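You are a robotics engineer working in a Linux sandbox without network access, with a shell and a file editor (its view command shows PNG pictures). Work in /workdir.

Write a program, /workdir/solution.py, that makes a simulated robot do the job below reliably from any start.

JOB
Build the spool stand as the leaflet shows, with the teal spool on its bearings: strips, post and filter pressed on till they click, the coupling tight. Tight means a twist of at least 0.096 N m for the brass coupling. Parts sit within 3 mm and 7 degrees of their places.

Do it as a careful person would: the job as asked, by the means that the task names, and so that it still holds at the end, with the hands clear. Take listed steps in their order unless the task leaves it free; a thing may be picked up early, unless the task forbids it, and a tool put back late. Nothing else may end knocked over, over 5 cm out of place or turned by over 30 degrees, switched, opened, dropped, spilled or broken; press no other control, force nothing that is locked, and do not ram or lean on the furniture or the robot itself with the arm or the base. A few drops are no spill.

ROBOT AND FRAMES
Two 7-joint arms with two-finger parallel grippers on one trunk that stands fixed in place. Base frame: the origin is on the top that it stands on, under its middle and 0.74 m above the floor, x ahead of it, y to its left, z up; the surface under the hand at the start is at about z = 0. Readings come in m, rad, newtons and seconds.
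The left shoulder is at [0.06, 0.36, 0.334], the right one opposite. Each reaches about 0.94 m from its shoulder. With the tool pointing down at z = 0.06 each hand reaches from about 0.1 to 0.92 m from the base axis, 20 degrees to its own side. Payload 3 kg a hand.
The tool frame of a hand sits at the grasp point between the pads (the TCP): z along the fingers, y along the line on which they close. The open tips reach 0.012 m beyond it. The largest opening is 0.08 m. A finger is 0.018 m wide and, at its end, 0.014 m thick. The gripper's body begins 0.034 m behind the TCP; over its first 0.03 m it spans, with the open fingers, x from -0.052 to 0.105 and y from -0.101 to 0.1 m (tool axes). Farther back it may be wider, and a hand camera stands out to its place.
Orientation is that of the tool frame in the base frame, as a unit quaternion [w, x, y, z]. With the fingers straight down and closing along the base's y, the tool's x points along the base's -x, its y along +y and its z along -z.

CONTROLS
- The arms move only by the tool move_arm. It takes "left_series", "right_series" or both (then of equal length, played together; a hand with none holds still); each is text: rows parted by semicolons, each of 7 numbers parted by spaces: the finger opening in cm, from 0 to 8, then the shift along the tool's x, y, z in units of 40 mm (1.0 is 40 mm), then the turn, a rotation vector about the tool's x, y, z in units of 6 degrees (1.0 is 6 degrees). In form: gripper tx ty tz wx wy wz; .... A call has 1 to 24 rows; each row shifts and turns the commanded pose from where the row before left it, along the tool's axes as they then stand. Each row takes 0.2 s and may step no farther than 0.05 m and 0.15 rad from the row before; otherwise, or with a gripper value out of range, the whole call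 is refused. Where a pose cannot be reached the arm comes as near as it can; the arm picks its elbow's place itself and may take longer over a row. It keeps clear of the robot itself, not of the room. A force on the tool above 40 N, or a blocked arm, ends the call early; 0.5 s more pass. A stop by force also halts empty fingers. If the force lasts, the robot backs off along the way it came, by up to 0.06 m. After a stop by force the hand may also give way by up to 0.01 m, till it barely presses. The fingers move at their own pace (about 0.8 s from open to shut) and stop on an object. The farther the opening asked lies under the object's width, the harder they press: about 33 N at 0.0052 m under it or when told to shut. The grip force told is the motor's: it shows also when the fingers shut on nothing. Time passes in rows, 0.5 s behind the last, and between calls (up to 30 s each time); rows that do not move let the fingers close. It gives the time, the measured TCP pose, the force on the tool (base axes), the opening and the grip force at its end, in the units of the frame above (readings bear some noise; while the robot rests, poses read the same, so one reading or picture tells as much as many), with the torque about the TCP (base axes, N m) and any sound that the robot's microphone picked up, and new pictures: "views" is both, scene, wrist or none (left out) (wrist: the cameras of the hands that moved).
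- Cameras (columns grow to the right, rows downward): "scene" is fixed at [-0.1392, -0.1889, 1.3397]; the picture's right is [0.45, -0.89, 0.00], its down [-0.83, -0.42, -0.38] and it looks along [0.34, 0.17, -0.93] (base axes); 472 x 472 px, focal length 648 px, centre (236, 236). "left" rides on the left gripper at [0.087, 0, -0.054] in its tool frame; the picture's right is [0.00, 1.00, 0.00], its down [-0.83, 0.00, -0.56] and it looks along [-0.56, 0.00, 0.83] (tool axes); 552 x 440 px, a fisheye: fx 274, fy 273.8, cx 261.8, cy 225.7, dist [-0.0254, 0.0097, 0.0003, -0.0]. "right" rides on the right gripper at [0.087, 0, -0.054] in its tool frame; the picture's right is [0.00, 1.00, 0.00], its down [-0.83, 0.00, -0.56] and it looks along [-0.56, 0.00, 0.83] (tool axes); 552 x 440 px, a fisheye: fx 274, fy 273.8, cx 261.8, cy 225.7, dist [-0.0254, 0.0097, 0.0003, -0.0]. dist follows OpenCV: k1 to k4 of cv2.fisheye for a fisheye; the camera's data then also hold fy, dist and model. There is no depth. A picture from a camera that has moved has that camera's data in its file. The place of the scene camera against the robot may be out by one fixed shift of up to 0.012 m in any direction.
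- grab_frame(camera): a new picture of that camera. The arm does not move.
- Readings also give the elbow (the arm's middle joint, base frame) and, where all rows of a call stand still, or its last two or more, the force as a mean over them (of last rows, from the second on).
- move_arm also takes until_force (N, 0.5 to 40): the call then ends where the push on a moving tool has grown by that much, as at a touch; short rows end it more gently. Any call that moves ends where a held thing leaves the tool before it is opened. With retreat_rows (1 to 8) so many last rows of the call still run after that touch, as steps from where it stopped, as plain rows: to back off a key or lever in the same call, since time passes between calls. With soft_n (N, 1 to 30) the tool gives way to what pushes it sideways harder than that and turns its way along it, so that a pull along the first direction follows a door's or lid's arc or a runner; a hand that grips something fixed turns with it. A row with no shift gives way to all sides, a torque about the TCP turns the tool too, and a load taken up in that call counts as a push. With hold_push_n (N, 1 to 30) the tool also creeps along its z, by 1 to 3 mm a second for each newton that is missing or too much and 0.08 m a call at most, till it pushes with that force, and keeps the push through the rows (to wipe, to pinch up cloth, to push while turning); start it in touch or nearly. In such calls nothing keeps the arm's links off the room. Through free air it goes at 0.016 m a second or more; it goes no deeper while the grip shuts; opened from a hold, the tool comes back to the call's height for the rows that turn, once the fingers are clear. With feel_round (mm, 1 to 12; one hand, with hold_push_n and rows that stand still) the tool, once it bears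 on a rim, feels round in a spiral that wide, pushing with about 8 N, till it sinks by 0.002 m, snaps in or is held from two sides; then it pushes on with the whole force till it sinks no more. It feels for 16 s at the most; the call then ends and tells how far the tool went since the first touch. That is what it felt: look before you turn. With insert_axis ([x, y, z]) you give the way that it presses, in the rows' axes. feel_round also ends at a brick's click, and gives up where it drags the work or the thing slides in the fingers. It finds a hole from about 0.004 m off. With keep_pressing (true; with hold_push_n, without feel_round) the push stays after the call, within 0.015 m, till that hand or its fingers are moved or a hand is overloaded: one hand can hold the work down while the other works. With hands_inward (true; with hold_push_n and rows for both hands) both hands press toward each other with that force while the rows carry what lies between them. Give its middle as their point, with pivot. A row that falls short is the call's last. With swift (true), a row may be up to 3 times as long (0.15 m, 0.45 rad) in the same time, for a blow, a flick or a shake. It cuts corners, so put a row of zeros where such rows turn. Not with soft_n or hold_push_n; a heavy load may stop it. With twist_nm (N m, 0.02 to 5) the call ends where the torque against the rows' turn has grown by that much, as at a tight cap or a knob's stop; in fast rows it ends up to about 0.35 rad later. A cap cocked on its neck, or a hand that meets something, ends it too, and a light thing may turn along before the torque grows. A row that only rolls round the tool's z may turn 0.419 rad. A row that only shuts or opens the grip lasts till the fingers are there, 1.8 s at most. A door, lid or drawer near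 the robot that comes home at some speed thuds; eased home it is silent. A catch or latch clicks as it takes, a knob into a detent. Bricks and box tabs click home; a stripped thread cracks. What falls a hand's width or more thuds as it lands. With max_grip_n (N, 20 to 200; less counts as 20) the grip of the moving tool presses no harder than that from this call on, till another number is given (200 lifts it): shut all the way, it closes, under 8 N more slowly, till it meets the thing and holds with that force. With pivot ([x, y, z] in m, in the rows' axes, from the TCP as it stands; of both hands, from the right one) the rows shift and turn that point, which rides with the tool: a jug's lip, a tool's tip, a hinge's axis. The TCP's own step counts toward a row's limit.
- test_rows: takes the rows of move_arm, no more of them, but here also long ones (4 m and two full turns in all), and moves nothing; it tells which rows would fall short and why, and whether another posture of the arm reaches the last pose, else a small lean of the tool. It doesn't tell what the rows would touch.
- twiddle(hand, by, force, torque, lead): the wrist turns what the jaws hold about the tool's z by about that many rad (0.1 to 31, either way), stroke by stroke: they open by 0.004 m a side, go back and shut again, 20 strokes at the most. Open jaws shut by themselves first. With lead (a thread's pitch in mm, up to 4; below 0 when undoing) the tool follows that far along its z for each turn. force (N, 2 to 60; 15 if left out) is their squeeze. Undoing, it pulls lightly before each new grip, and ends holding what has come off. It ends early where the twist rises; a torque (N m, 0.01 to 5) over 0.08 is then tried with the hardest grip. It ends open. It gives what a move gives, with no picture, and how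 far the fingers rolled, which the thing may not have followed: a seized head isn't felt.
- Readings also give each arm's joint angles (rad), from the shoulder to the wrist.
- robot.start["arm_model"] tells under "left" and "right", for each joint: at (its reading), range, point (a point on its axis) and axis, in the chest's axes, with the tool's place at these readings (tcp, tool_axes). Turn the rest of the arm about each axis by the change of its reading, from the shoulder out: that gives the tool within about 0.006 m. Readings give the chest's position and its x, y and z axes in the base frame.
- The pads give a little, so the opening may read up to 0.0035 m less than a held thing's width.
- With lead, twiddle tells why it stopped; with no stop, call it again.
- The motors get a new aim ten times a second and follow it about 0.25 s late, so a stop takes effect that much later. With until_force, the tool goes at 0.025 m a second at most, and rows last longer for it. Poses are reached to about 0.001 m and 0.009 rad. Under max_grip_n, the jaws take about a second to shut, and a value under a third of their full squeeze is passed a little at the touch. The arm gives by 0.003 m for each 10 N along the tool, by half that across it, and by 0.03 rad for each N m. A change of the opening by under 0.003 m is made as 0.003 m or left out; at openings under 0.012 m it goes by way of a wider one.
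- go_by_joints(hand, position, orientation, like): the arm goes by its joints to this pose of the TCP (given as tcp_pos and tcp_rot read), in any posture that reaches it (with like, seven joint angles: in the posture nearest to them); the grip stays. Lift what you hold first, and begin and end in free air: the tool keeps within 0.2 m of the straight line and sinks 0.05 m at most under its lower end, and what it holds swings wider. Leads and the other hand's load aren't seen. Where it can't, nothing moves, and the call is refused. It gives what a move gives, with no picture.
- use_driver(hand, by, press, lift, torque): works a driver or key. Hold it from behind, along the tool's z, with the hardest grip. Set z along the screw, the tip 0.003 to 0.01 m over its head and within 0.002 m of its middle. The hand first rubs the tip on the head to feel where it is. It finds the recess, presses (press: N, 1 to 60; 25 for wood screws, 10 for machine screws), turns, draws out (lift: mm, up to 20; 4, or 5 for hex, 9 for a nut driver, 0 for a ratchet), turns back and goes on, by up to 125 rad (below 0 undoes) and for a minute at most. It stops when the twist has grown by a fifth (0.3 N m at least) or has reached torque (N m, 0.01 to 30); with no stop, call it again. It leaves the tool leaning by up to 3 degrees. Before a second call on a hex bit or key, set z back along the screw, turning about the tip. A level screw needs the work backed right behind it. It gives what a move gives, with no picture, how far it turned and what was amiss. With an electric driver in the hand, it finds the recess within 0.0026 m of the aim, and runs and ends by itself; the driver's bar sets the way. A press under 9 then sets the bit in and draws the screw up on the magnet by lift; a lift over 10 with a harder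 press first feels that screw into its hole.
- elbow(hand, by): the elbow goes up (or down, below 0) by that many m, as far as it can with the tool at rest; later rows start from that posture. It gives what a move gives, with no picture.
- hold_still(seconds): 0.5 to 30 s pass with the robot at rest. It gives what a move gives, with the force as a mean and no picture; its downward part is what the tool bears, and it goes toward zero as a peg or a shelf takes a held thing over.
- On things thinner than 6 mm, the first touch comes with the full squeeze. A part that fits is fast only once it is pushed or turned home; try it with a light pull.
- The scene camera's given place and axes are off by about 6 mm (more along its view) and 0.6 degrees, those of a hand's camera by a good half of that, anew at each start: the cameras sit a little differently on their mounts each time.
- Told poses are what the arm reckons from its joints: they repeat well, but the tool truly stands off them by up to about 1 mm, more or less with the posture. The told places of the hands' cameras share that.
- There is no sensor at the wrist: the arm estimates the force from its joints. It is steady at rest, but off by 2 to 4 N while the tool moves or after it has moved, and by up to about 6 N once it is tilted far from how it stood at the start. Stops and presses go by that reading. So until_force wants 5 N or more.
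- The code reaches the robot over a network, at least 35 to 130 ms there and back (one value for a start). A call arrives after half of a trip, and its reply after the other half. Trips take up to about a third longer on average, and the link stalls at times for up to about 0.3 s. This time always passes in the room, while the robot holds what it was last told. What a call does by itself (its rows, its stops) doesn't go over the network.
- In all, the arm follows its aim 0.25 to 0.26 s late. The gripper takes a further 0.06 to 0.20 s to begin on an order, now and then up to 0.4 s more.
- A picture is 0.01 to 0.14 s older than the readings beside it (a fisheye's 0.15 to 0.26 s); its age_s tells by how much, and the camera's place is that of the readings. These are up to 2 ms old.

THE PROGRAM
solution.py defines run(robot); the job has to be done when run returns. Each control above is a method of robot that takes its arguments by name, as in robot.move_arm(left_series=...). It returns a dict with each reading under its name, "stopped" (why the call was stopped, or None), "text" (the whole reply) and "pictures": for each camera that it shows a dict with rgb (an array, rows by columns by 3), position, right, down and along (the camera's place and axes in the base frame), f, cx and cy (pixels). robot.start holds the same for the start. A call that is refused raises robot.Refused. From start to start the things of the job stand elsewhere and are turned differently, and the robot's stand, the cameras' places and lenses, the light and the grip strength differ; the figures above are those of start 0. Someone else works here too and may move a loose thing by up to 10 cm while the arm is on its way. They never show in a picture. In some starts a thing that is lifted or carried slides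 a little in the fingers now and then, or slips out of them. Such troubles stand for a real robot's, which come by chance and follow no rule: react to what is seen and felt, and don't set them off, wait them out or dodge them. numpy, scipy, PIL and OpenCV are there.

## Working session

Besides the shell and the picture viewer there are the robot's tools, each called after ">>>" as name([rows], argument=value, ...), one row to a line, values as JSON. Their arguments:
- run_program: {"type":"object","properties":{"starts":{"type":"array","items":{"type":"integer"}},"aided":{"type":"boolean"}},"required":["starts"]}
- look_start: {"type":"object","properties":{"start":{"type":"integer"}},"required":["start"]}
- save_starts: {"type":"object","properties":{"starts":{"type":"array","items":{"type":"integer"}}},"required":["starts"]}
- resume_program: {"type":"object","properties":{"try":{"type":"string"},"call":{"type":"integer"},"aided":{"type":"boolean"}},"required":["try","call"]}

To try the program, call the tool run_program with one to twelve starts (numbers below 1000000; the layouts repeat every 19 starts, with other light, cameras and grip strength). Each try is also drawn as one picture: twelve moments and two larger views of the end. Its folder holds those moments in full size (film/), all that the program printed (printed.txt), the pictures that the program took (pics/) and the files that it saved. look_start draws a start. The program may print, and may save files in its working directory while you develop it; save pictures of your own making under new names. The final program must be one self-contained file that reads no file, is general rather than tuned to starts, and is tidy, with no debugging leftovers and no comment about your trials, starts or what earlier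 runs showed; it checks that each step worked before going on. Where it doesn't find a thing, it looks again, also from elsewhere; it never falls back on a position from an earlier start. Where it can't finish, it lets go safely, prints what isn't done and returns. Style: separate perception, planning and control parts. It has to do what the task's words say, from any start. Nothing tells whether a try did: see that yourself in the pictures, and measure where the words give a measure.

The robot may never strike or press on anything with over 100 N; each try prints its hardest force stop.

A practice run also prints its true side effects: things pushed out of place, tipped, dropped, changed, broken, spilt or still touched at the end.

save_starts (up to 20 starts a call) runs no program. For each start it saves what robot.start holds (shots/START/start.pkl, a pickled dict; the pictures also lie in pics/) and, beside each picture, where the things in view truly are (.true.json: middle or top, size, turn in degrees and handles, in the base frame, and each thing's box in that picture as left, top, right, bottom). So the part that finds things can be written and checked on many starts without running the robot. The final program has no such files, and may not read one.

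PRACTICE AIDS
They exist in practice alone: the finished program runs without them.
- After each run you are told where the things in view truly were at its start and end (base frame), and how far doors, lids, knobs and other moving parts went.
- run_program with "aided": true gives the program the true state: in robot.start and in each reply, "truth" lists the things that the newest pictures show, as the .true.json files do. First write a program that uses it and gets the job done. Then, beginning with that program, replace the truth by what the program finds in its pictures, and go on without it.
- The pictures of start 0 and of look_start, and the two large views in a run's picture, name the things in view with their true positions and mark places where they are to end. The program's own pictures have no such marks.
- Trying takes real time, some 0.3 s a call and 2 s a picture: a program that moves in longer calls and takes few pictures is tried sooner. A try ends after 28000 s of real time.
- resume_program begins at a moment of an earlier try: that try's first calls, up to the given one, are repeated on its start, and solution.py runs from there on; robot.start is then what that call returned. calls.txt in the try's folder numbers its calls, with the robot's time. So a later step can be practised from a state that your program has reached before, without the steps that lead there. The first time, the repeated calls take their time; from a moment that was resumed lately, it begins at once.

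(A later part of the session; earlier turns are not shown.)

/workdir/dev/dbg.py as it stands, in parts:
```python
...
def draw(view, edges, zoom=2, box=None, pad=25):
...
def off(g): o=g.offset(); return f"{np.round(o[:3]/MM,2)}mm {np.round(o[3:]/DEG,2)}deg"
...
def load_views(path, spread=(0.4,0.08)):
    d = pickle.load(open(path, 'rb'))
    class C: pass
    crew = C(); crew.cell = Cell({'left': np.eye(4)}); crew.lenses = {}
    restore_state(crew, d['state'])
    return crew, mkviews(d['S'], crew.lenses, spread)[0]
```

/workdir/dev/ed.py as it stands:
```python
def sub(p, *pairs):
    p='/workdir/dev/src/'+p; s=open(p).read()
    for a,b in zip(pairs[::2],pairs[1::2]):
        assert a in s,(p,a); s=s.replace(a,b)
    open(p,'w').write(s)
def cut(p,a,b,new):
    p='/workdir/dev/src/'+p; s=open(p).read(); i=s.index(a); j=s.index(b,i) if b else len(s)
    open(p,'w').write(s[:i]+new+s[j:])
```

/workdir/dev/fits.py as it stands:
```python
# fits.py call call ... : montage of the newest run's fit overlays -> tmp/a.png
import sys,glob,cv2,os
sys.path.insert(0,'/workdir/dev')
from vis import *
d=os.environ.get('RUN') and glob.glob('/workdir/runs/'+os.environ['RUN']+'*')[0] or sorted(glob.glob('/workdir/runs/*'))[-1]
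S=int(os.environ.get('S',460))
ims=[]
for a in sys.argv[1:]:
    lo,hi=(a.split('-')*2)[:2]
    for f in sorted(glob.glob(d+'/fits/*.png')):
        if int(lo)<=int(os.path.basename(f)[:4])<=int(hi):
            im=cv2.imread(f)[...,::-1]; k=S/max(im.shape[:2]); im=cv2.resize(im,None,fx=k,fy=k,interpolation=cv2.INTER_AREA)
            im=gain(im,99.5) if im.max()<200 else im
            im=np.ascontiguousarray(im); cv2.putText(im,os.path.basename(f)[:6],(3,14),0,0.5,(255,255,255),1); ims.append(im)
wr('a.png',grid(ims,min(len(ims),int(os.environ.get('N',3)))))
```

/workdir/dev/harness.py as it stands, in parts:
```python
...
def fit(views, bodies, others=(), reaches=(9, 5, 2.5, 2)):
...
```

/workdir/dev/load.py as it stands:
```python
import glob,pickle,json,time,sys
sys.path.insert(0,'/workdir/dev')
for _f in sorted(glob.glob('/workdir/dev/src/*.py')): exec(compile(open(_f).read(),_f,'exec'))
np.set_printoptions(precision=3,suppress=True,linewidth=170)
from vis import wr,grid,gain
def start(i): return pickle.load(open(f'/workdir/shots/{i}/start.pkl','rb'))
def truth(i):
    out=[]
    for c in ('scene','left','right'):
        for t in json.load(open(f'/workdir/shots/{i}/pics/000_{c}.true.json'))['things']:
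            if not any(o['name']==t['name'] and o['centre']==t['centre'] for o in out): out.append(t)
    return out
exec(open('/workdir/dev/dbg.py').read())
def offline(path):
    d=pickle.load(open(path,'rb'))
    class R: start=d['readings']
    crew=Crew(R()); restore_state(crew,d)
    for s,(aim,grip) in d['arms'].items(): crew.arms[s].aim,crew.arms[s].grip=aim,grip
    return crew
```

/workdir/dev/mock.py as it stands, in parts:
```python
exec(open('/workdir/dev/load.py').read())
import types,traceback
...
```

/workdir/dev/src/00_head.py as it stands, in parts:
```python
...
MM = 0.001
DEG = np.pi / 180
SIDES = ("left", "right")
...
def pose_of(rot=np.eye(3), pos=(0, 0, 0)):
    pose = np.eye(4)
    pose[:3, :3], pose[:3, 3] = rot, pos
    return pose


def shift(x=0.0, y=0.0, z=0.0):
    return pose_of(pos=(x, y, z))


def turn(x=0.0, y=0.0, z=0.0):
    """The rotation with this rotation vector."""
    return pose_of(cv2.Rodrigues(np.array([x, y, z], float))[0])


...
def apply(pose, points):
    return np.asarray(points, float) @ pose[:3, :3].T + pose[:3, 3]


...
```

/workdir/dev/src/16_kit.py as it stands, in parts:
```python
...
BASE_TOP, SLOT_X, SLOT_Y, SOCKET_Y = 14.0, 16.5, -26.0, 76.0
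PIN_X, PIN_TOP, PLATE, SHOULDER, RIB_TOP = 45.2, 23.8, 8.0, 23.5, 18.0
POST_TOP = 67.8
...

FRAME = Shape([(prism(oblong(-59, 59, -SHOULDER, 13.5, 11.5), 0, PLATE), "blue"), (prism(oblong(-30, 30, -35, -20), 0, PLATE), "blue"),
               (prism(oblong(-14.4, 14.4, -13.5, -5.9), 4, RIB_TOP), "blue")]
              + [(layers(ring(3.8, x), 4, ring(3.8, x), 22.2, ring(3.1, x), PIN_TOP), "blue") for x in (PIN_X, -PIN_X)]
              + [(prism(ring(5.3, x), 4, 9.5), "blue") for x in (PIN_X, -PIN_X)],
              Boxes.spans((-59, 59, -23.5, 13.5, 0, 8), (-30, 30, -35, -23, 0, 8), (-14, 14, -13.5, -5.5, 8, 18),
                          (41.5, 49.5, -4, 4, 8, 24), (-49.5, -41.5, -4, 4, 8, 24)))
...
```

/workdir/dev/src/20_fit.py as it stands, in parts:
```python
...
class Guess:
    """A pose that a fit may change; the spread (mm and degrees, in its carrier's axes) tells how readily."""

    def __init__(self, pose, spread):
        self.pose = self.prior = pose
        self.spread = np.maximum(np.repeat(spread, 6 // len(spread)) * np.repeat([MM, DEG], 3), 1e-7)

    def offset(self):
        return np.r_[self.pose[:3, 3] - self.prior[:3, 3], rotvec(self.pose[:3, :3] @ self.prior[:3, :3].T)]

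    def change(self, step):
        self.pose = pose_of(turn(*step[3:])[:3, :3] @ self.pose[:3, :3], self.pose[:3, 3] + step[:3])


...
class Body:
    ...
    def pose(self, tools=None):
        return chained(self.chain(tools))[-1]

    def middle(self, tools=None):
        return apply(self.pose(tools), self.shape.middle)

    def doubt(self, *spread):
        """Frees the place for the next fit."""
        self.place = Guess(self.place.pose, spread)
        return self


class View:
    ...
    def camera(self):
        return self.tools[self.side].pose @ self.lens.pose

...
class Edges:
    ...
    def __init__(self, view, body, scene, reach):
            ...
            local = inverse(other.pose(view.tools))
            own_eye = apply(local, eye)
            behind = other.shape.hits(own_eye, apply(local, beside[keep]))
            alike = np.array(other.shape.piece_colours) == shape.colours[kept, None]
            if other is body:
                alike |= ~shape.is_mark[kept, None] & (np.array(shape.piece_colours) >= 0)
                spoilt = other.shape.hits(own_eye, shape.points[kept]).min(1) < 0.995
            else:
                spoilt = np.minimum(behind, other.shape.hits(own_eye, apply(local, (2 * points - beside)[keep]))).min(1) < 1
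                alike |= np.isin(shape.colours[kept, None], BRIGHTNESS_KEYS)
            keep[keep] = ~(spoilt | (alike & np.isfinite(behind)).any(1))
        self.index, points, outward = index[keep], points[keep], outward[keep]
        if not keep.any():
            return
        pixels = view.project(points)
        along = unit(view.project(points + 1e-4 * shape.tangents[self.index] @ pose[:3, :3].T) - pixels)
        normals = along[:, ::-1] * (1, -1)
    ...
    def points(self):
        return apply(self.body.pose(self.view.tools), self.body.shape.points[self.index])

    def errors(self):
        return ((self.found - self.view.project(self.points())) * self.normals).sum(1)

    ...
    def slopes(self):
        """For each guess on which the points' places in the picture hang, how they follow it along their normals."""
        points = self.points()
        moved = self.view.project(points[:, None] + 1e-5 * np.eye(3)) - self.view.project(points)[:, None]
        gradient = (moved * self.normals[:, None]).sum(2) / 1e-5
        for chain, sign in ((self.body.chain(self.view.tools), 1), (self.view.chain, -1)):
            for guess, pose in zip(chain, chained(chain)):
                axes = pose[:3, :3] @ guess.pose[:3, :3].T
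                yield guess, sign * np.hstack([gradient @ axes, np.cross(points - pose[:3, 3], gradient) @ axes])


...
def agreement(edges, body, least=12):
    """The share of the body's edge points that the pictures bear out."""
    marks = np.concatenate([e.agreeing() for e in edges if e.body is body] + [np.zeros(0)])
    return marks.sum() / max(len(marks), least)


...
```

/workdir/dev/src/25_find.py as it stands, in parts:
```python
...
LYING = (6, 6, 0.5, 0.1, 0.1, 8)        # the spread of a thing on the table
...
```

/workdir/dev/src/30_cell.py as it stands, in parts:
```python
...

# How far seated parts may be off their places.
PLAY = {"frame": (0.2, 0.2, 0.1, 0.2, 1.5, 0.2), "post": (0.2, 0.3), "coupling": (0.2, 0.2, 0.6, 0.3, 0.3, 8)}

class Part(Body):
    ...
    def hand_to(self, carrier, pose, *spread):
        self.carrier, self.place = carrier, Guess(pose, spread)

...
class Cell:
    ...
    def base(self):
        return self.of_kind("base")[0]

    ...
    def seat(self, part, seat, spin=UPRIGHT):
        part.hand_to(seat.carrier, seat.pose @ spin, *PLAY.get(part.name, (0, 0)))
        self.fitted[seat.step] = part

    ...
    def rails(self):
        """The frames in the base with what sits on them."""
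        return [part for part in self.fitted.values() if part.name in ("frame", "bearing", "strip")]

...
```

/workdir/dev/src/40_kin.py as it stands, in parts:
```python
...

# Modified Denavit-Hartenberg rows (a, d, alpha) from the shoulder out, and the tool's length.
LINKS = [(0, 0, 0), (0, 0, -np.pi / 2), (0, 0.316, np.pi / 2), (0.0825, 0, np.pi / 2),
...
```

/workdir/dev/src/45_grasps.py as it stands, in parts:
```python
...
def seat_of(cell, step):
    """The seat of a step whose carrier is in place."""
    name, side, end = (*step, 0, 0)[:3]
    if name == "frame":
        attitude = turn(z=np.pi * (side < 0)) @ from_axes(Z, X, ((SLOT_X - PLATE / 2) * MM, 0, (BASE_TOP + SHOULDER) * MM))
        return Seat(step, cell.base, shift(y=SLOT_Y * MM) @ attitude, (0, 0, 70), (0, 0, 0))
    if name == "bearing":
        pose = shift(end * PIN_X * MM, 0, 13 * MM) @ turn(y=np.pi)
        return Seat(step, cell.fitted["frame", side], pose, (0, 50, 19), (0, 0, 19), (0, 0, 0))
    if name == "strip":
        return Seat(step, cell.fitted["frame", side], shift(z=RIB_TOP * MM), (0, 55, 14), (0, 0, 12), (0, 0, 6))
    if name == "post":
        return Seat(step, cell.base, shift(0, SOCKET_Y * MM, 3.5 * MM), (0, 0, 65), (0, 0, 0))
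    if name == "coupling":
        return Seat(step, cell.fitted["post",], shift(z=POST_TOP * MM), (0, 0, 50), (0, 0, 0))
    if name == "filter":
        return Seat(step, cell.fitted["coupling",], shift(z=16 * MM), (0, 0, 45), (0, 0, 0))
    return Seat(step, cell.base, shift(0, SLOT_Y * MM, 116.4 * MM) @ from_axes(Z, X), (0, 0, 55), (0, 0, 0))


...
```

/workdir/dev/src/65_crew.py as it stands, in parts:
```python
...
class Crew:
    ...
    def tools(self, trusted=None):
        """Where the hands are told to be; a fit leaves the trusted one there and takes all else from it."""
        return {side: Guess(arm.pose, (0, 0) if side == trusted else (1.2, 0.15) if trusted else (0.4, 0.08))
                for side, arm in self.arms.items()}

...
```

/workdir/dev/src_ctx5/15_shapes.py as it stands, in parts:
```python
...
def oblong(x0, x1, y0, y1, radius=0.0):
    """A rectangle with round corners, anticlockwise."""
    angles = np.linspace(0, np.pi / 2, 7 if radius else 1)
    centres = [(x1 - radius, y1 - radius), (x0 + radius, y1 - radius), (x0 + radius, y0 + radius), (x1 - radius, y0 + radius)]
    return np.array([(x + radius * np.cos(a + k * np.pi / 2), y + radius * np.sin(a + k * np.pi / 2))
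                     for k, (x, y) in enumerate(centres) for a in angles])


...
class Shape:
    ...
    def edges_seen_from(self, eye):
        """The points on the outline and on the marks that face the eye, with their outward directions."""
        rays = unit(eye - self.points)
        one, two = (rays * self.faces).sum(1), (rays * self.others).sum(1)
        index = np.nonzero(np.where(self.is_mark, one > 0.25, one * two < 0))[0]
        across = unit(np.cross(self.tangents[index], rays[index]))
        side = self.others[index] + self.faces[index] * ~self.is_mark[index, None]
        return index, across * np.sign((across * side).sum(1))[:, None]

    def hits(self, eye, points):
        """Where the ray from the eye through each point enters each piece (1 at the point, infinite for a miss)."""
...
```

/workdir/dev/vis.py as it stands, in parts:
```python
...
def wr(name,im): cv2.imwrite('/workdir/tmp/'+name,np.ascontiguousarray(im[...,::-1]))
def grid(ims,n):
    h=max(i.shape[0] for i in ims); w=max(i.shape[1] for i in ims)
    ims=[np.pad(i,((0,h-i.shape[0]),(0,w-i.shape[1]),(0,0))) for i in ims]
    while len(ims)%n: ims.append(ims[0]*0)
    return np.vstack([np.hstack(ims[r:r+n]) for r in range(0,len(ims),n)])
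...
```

```bash
cd /workdir; cat dev/dbg.py; cat tmp/mock.txt; ls runs/057_start12/fits/*.pkl | wc -l
```

```text
def told_lens(pic, tool):
    return inverse(tool) @ pose_of(np.stack([pic['right'],pic['down'],pic['along']],1), pic['position'])
def draw(view, edges, zoom=2, box=None, pad=25):
    im=np.clip(view.image*110,0,255).astype(np.uint8)
    es=[e for e in edges if e.view is view]
    if box is None and es:
        P=np.vstack([view.project(e.points()) for e in es]); lo=np.maximum(P.min(0)-pad,0).astype(int); hi=np.minimum(P.max(0)+pad,view.size).astype(int)
    elif box is None: lo,hi=np.zeros(2,int),view.size
    else: lo,hi=np.array(box[:2]),np.array(box[2:])
    if zoom>20: zoom=zoom/max(hi-lo)
    im=cv2.resize(im[lo[1]:hi[1],lo[0]:hi[0]],None,fx=zoom,fy=zoom,interpolation=cv2.INTER_CUBIC)
    for e in es:
        P=view.project(e.points()); ok=e.agreeing()
        for p,f,o,c in zip(P,e.found,ok,e.contrast):
            a=((p-lo+.5)*zoom-.5); b=((f-lo+.5)*zoom-.5)
            if c>MIN_CONTRAST: cv2.line(im,tuple((a*16).astype(int)),tuple((b*16).astype(int)),(255,255,0),1,cv2.LINE_AA,4)
            cv2.circle(im,tuple((a*16).astype(int)),18,(0,255,0) if o else (255,0,0),-1,cv2.LINE_AA,4)
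    return im
def pp(T): return f"[{T[0,3]/MM:7.2f} {T[1,3]/MM:7.2f} {T[2,3]/MM:7.2f}] r{np.round(rotvec(T)/DEG,2)}"
def off(g): o=g.offset(); return f"{np.round(o[:3]/MM,2)}mm {np.round(o[3:]/DEG,2)}deg"
def mkviews(S, lens=None, spread=(0.4,0.08)):
    lens=lens or {s:Guess(LENS,(5,0.6)) for s in SIDES}
    return [View(s['pic'],s['side'],lens[s['side']],{k:Guess(T,spread) for k,T in s['tools'].items()},s['openings']) for s in S],lens
def show(v): return np.clip(v.image*110,0,255).astype(np.uint8)
def cell_of(i):
    d=pickle.load(open('/workdir/data/cells.pkl','rb'))[i]
    c=Cell({'left':np.eye(4)}); c.left_edge,c.far_edge,c.fixtures=d['le'],d['fe'],Boxes(*d['fx']); [c.enter(KINDS[k],T if k!='spool' or T[1,2]<0 else T@turn(y=np.pi)) for k,T in d['parts']]
    return c
def all_grasps(p): h = HANDLING[p.name]; return h.holds + h.picks + h.spares + h.slides
def restore_state(crew, d):
    c = crew.cell
    if 'rng' in d: crew.rng = pickle.loads(d['rng'])
    c.left_edge, c.far_edge, c.fixtures = d['le'], d['fe'], Boxes(*d['fx'])
    c.parts = [Part(KINDS[k], T) for k, _, T, _ in d['parts']]
    for p, (_, car, T, sp) in zip(c.parts, d['parts']):
        p.carrier = c.parts[car] if isinstance(car, int) else car; p.place.spread = sp
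    if 'fitted' in d:
        c.fitted = {k: c.parts[i] for k, i in d['fitted'].items()}; c.stands = Boxes(*d['stands']); c.hints = d['hints']; c.workplace = d.get('workplace')
        for p, g, pr in zip(c.parts, d['grasps'], d['priors']):
            p.grasp = None if g is None else all_grasps(p)[g]; p.place.prior = pr
    if 'done' in d:
        import types
        c.done = d['done']; crew.troubles = d['troubles']
        for p, o in zip(c.parts, d['origins']): p.origin = o and (types.SimpleNamespace(side=o[0], grasp=all_grasps(p)[o[1]]), o[2])
        for s, w in d['ways'].items() if hasattr(crew, 'arms') else (): crew.arms[s].way_out = w
    for s, (T, sp) in d['lenses'].items(): crew.lenses[s] = Guess(T, (0, 0)); crew.lenses[s].spread = sp
def load_views(path, spread=(0.4,0.08)):
    d = pickle.load(open(path, 'rb'))
    class C: pass
    crew = C(); crew.cell = Cell({'left': np.eye(4)}); crew.lenses = {}
    restore_state(crew, d['state'])
    return crew, mkviews(d['S'], crew.lenses, spread)[0]
1 done 12 calls 923 zmax 0.60 gap 38@('bearing', 1, -1) 50s nowatch fr nowatch be nowatch st nowatch po nowatch fi
0 done 12 calls 980 zmax 0.57 gap 39@('strip', 1) 89s nowatch fr nowatch be nowatch fi nowatch sp
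2 done 7 calls 655 zmax 0.58 gap 53@('frame', -1) 43s nowatch fr nowatch be nowatch st ('strip', -1) Trouble: the left arm finds no free way. ('strip', -1) GIVEUP there have been too many troubles
104
```

```bash
cd /workdir; export OMP_NUM_THREADS=1; cat > tmp/t.py <<'E'
exec(open('dev/load.py').read())
import collections
def group(p,t,n):
    x,y,z=p/MM
    if z>9.6 and abs(x)>35: 
        if z>23.5: return 'pin end'
        return 'pin '+('up' if y>2 else 'down' if y<-2 else 'out' if abs(x)>PIN_X else 'in')
    if z>8.1 and abs(x)<20: return 'rib'
    lv='front' if z>7.9 else 'back' if z<.1 else 'side'
    if y>13.4: return 'top '+lv
    if abs(x)>58.9: return 'end '+lv
    if abs(y+SHOULDER)<.1: return 'shoulder '+lv
    if y<-34: return 'tab '+lv
    return 'corner'+('U' if y>0 else 'L')
for run in ('057_start12','057_start15'):
  R=collections.defaultdict(list); L=collections.defaultdict(list); Zs=[]
  for f in sorted(glob.glob(f'runs/{run}/fits/*.pkl')):
    crew,V=load_views(f); c=crew.cell
    fr=[p for p in c.parts if p.name=='frame']
    seated=[p for p in fr if isinstance(p.carrier,Part)]
    if len(seated)==2 and len(V)==2:
        for p in seated: p.place=Guess(p.place.prior,(2,3))
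        c.base.doubt(*LYING); E=fit(V,[c.base]+seated,c.parts); D=R
        Zs.append(np.r_[seated[0].place.offset(),seated[1].place.offset()]/np.tile(np.repeat([MM,DEG],3),2))
    elif not seated or any(p.carrier in SIDES for p in fr):
        fr=[p for p in fr if not isinstance(p.carrier,Part) and np.linalg.norm(p.middle(V[0].tools)-V[0].camera[:3,3])<.2]
        if not fr: continue
        E=fit(V,[p.doubt(2,3) for p in fr],c.parts); D=L
    else: continue
    for e in E:
        if e.body.name!='frame': continue
        er=e.errors()*np.linalg.norm(e.points()-e.view.camera[:3,3],axis=1)/274/MM
        for i,r,ct in zip(e.index,er,e.contrast):
            if ct>0.12: D[group(FRAME.points[i],0,0)].append(r)
  print(run,'seated',{k:(len(v),round(float(np.median(v)),2)) for k,v in sorted(R.items())})
  print(run,'free',{k:(len(v),round(float(np.median(v)),2)) for k,v in sorted(L.items())})
  print(np.median(Zs,0),np.std(Zs,0))
E
python3 tmp/t.py
```

```text
057_start12 seated {'cornerL': (2040, -0.3), 'cornerU': (2868, -0.15), 'end back': (574, -0.4), 'end front': (686, -0.09), 'end side': (33, -0.39), 'pin down': (830, -0.96), 'pin end': (3585, -0.22), 'pin in': (155, -0.38), 'pin out': (165, -0.27), 'pin up': (1131, -0.09), 'rib': (1568, -0.01), 'shoulder back': (473, -0.37), 'shoulder front': (399, -0.02), 'top back': (2127, -0.04), 'top front': (3228, 0.03), 'top side': (67, 0.05)}
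057_start12 free {'cornerL': (312, -0.04), 'cornerU': (270, -0.03), 'end back': (41, -0.1), 'end front': (149, -0.08), 'pin down': (28, -0.1), 'pin end': (336, -0.12), 'pin in': (104, -0.02), 'pin out': (138, 0.01), 'pin up': (57, -0.1), 'rib': (148, 0.08), 'shoulder back': (116, -0.06), 'shoulder front': (11, 0.23), 'tab back': (255, -0.02), 'tab front': (10, -0.04), 'tab side': (50, -0.14), 'top back': (212, -0.1), 'top front': (288, -0.03)}
[ 0.039 -0.023  0.914 -0.071  1.785  0.094  0.241 -0.067  0.952  0.014 -0.851  0.207] [0.669 0.866 0.932 0.426 1.458 0.302 0.362 0.54  0.545 0.493 0.741 0.346]
057_start15 seated {'cornerL': (4365, -0.08), 'cornerU': (4443, -0.08), 'end back': (1137, -0.21), 'end front': (1083, -0.11), 'end side': (23, -0.18), 'pin down': (1259, -0.22), 'pin end': (4884, -0.19), 'pin in': (166, -0.31), 'pin out': (225, -0.28), 'pin up': (1348, -0.08), 'rib': (2382, -0.07), 'shoulder back': (987, -0.0), 'shoulder front': (697, 0.16), 'top back': (4087, -0.02), 'top front': (5549, 0.02), 'top side': (192, 0.0)}
057_start15 free {'cornerL': (315, -0.03), 'cornerU': (299, -0.05), 'end back': (54, -0.05), 'end front': (154, -0.03), 'pin down': (24, 0.11), 'pin end': (266, -0.09), 'pin in': (69, -0.02), 'pin out': (117, -0.01), 'pin up': (59, -0.02), 'rib': (145, 0.0), 'shoulder back': (106, -0.03), 'shoulder front': (30, -0.0), 'tab back': (240, -0.02), 'tab front': (72, -0.03), 'tab side': (66, -0.08), 'top back': (300, -0.05), 'top front': (271, -0.01)}
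[ 0.124  0.359  0.806  0.035 -0.851 -0.137  0.928  0.294  0.971 -0.105  1.484 -0.179] [0.523 0.842 0.881 0.314 0.58  0.22  0.884 0.366 0.431 0.281 1.531 0.302]
```

```bash
cd /workdir; grep -v "^ *[~^]*$" runs/057_start12/log.txt | sed 's/  */ /g; s/\[ /[/g; s/ \]/]/g' | cut -c1-150 | awk '/^\[[0-9]+\]/{c=substr($1,2)+0} c>=495 && c<=517' | grep -v "fit bearing\|tools"; RUN=057_start12 S=520 N=3 python3 dev/fits.py 505-517;  cat tmp/mock.txt
```

```text
[495] err bearing[-0.7 -0.5 0.7]
[495] CHECKPOINT 0495
[495] >> bring ('bearing', 1, -1) left tilt-30 c0.8
[496] t=572.5 go_b r [419.2 -98.2 500.8] F [1.3 -0.6 0.1] w31.7 g0 
[497] t=574.0 go_b r [474.8 -255.1 391.2] F [0.6 -0.6 1.5] w31.7 g0 
[498] t=575.6 go_b r [440.3 -423.4 286.9] F [-1. 0.4 1.2] w31.7 g0 
[499] t=577.1 go_b r [322.6 -540. 199.2] F [1. 0.3 0.6] w31.7 g0 
[500] t=579.2 go_b l [239.9 -50.3 189.4] F [0.7 0.9 0.7] w20.9 g40 
[501] t=580.6 move l [239.9 -50.6 92.1] F [1.2 -0.1 1.3] w20.9 g40 
[503] fit base 1.00 n146 [-1.29 -1.02 -0.05]mm [0.06 0.05 -0.1]deg
[503] fit frame 0.56 n39 [-0.02 -0.08 0.]mm [-0.01 0.11 0.]deg
[503] fit frame 0.94 n54 [-0.09 -0.02 0.09]mm [-0.11 1.54 -0.02]deg
[503] err base[-1. 1.5 0.5] frame[-0.1 1.2 0.2] frame[-0.8 1.2 0.8] bearing[-0.3 1.5 0.2]
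[504] t=582.8 move l [240.1 -50.4 73.3] F [0.4 1.3 -0.1] w20.9 g40 
[506] fit base 0.90 n137 [0.51 0.25 -0.23]mm [0.02 -0.09 0.07]deg
[506] fit frame 0.38 n39 [-0.02 -0.07 0.]mm [-0.02 -0.03 0.]deg
[506] fit frame 0.21 n19 [0. 0.01 0.]mm [0.01 0.07 -0.]deg
[506] err base[-0.5 1.8 0.2] frame[0.4 1.4 -0.] frame[-0.3 1.1 0.1] bearing[0.1 1.6 0.2]
[507] t=585.5 move l [239.7 -52.9 42.9] F [-1.1 -0.5 -0.4] w20.9 g40 
[509] fit base 0.93 n15 [-1.41 0.35 0.48]mm [-0. -0.01 2.14]deg
[509] fit frame 0.93 n42 [-0. -0. 0.02]mm [0.06 -0.21 -0.]deg
[509] fit frame 0.00 n0 [0. 0.01 0.]mm [0.01 0.07 -0.]deg
[509] err base[-1.9 2.1 0.7] frame[0.1 0.8 0.5] frame[-2.5 0.4 0.6] bearing[-0.3 1. -0.1]
[510] t=587.5 move l [241.4 -54.9 43.3] F [1.9 1.8 -0.7] w20.9 g40 
[511] t=588.3 move l [241.3 -53.4 44.1] F [1.4 -1.4 1.] w20.9 g40 
[512] t=589.1 move l [240.4 -52.3 43.2] F [1.2 -0.6 0.9] w20.9 g40 
[513] t=589.9 move l [240.9 -50.3 44.1] F [1.8 -1.7 -0.3] w20.9 g39 
[514] t=590.6 move l [240.9 -49.1 44.] F [0.7 -1. 0.] w20.9 g40 
[515] t=592.6 move l [240. -42.2 43.5] F [1.3 1.2 0.5] w20.9 g40 
[517] fit base 0.36 n25 [1.31 0.73 0.14]mm [0. -0.01 -1.3]deg
[517] fit frame 0.91 n45 [-0. -0.01 0.01]mm [0.05 0.12 -0.]deg
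[517] fit frame 0.00 n0 [0. 0.01 0.]mm [0.01 0.07 -0.]deg
[517] fit base 0.59 n37 [1.98 -3.4 -0.02]mm [-0. -0. -2.06]deg
[517] fit base 0.58 n38 [1.93 -3.26 -0.02]mm [-0. -0.01 -2.07]deg
[517] fit base 0.36 n28 [0.92 0.23 0.09]mm [0. -0.02 -0.72]deg
[517] fit frame 0.87 n47 [-0.01 -0. 0.01]mm [0.07 0.13 -0.]deg
[517] fit frame 0.00 n0 [0. 0.01 0.]mm [0.01 0.07 -0.]deg
[517] TROUBLE the base is not where it should be @ sight:1955<sight:2282<fit_bearing:2384<do_step:2528
[517] >> back_off
[517] CHECKPOINT 0517
1 done 12 calls 923 zmax 0.60 gap 38@('bearing', 1, -1) 50s nowatch fr nowatch be nowatch st nowatch po nowatch fi
0 done 12 calls 980 zmax 0.57 gap 39@('strip', 1) 89s nowatch fr nowatch be nowatch fi nowatch sp
2 done 7 calls 655 zmax 0.58 gap 53@('frame', -1) 43s nowatch fr nowatch be nowatch st ('strip', -1) Trouble: the left arm finds no free way. ('strip', -1) GIVEUP there have been too many troubles
4 done 12 calls 953 zmax 0.60 gap 31@('strip', -1) 55s nowatch sp
3 done 12 calls 964 zmax 0.60 gap 40@('strip', 1) 63s nowatch fr nowatch be nowatch fi nowatch sp
6 done 12 calls 891 zmax 0.60 gap 31@('strip', -1) 63s nowatch fr nowatch be nowatch fi nowatch sp
5 done 12 calls 940 zmax 0.59 gap 37@('strip', 1) 69s nowatch fr
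8 done 12 calls 944 zmax 0.57 gap 35@('bearing', 1, -1) 40s nowatch fr nowatch be nowatch fi nowatch sp
7 done 12 calls 926 zmax 0.57 gap 31@('strip', -1) 48s nowatch fr nowatch be nowatch co nowatch fi
```

View /workdir/tmp/a.png

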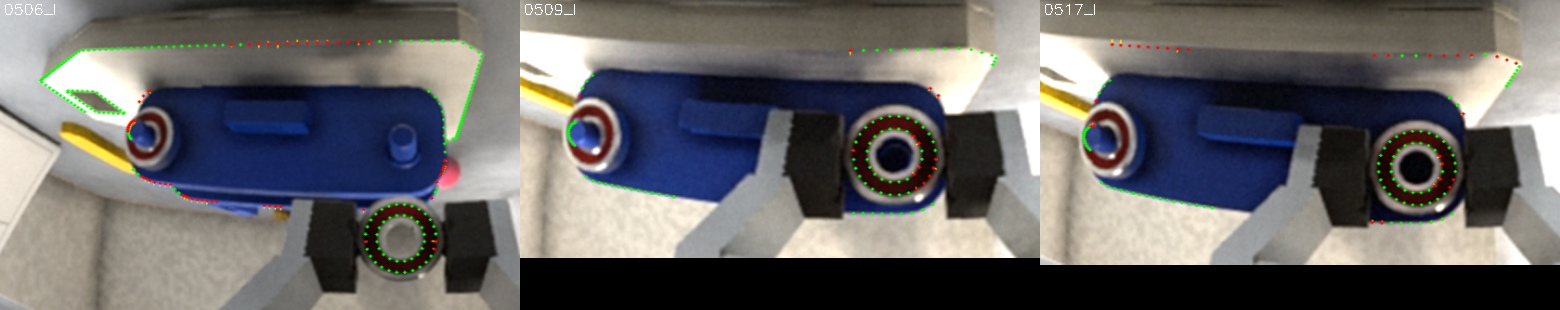

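```bash
cd /workdir; export OMP_NUM_THREADS=1; grep -n "LYING\|NUDGED" dev/src/25_find.py | head; cat > tmp/e.py <<'E'
exec(open('dev/ed.py').read())
sub('20_fit.py',
'''    """A pose that a fit may change; the spread (mm and degrees, in its carrier's axes) tells how readily."""

    def __init__(self, pose, spread):
        self.pose = self.prior = pose
''','''    """A pose that a fit may shift, and turn about its pivot; the spread (mm and degrees, in its carrier's axes) tells how readily."""

    def __init__(self, pose, spread, pivot=(0, 0, 0)):
        self.pose, self.prior, self.pivot = pose, pose, pivot
''',
'''np.r_[self.pose[:3, 3] - self.prior[:3, 3], rotvec''','''np.r_[apply(self.pose - self.prior, self.pivot), rotvec''',
'''        self.pose = pose_of(turn(*step[3:])[:3, :3] @ self.pose[:3, :3], self.pose[:3, 3] + step[:3])
''','''        pivot = apply(self.pose, self.pivot)
        self.pose = shift(*pivot + step[:3]) @ turn(*step[3:]) @ shift(*-pivot) @ self.pose
''',
'''np.cross(points - pose[:3, 3], gradient)''','''np.cross(points - apply(pose, guess.pivot), gradient)''',
'''spoilt = np.minimum(behind, other.shape.hits(own_eye, apply(local, (2 * points - beside)[keep]))).min(1) < 1''',
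'''spoilt = np.minimum(behind + 0.08, other.shape.hits(own_eye, apply(local, (2 * points - beside)[keep]))).min(1) < 1''')
sub('15_shapes.py','one > 0.25, one * two < 0','one > 0.12, one * two < 0')
sub('16_kit.py','PIN_X, PIN_TOP, PLATE, SHOULDER, RIB_TOP = 45.2, 23.8, 8.0, 23.5, 18.0','PIN_X, PIN_TOP, PIN_HEIGHT, PLATE, RIB_TOP = 45.2, 23.8, 38.3, 8.0, 18.0','oblong(-59, 59, -SHOULDER, 13.5','oblong(-59, 59, -23.5, 13.5')
sub('45_grasps.py','(BASE_TOP + SHOULDER) * MM','PIN_HEIGHT * MM','116.4 * MM','117 * MM')
sub('30_cell.py','''# How far seated parts may be off their places.
PLAY = {"frame": (0.2, 0.2, 0.1, 0.2, 1.5, 0.2), "post": (0.2, 0.3), "coupling": (0.2, 0.2, 0.6, 0.3, 0.3, 8)}''',
'''# How far seated parts may be off their places, and the point about which a frame leans in its slot.
PLAY = {"frame": (0.2, 0.25, 0.2, 0.25, 1.5, 0.3), "bearing": (0.1, 0.1, 1.5, 1, 1, 0), "post": (0.2, 0.3),
        "coupling": (0.2, 0.2, 0.6, 0.3, 0.3, 8)}
FRAME_FOOT = np.array([0, -30, PLATE / 2]) * MM''',
'''        part.hand_to(seat.carrier, seat.pose @ spin, *PLAY.get(part.name, (0, 0)))
''','''        pivot = FRAME_FOOT * (part.name == "frame")
        part.carrier, part.place = seat.carrier, Guess(seat.pose @ spin, PLAY.get(part.name, (0, 0)), pivot)
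''')
E
python3 tmp/e.py; grep -n SHOULDER dev/src/*; cat > tmp/t.py <<'E'
exec(open('dev/load.py').read())
ims=[]
for run,ks in (('057_start12',('0506','0509','0517','0311')),('057_start15',('0299',))):
  for k in ks:
    crew,V=load_views(glob.glob(f'runs/{run}/fits/{k}*.pkl')[0]); c=crew.cell
    for st,p in list(c.fitted.items()): c.seat(p,seat_of(c,st))
    V=V[-1:]
    for v in V:
        for t in v.tools.values(): t.spread[:]=1e-7
    B=[c.base.doubt(*LYING)]+c.rails()
    E=fit(V,B,c.parts)
    print(k,*[f"{b.name} {agreement(E,b):.2f} n{sum(len(e.index) for e in E if e.body is b)} {off(b.place)}" for b in B],sep='\n  ')
    ims+=[draw(v,E,760) for v in V]
wr('a.png',grid(ims,2))
E
python3 tmp/t.py
```

```text
5:LYING = (6, 6, 0.5, 0.1, 0.1, 8)        # the spread of a thing on the table
6:NUDGED = (15, 15, 0.5, 0.1, 0.1, 10)    # and of one that has been pushed there
67:            best.append((score, body.doubt(*LYING)))
0506
  base 0.90 n146 [-0.09  0.36 -0.16]mm [ 0.07 -0.1  -0.27]deg
  frame 0.93 n58 [-0.13 -0.25 -0.01]mm [-0.09 -0.04  0.05]deg
  frame 0.72 n18 [-0.01 -0.    0.07]mm [ 0.06 -0.1   0.01]deg
  bearing 0.68 n40 [-0.02 -0.05  0.13]mm [ 0.47 -0.16 -0.  ]deg
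0509
  base 0.97 n103 [ 1.11 -0.12 -0.84]mm [ 0.06 -0.03 -2.52]deg
  frame 0.95 n60 [-0.1  -0.14  0.12]mm [-0.08 -0.14  0.06]deg
  frame 0.00 n0 [0. 0. 0.]mm [0. 0. 0.]deg
  bearing 0.68 n40 [-0.   -0.04  0.04]mm [ 0.33 -0.06 -0.  ]deg
0517
  base 0.76 n123 [ 0.31 -0.21 -0.94]mm [ 0.05 -0.03 -1.95]deg
  frame 0.92 n62 [-0.08 -0.13  0.01]mm [-0.06  0.64  0.05]deg
  frame 0.00 n0 [0. 0. 0.]mm [0. 0. 0.]deg
  bearing 0.90 n40 [-0.01 -0.06  0.31]mm [ 0.41 -0.13 -0.  ]deg
0311
  base 0.98 n91 [ 0.04 -0.18  0.12]mm [0.03 0.05 0.22]deg
  frame 0.66 n73 [-0.06  0.07  0.13]mm [-0.15 -0.08 -0.1 ]deg
  frame 0.75 n9 [-0.    0.03  0.08]mm [0.08 0.16 0.  ]deg
0299
  base 1.00 n132 [ 0.91  0.3  -0.01]mm [ 0.02 -0.04 -0.04]deg
  frame 0.71 n66 [-0.04 -0.03  0.23]mm [ 0.05 -1.49  0.02]deg
  frame 0.00 n0 [0. 0. 0.]mm [0. 0. 0.]deg
```

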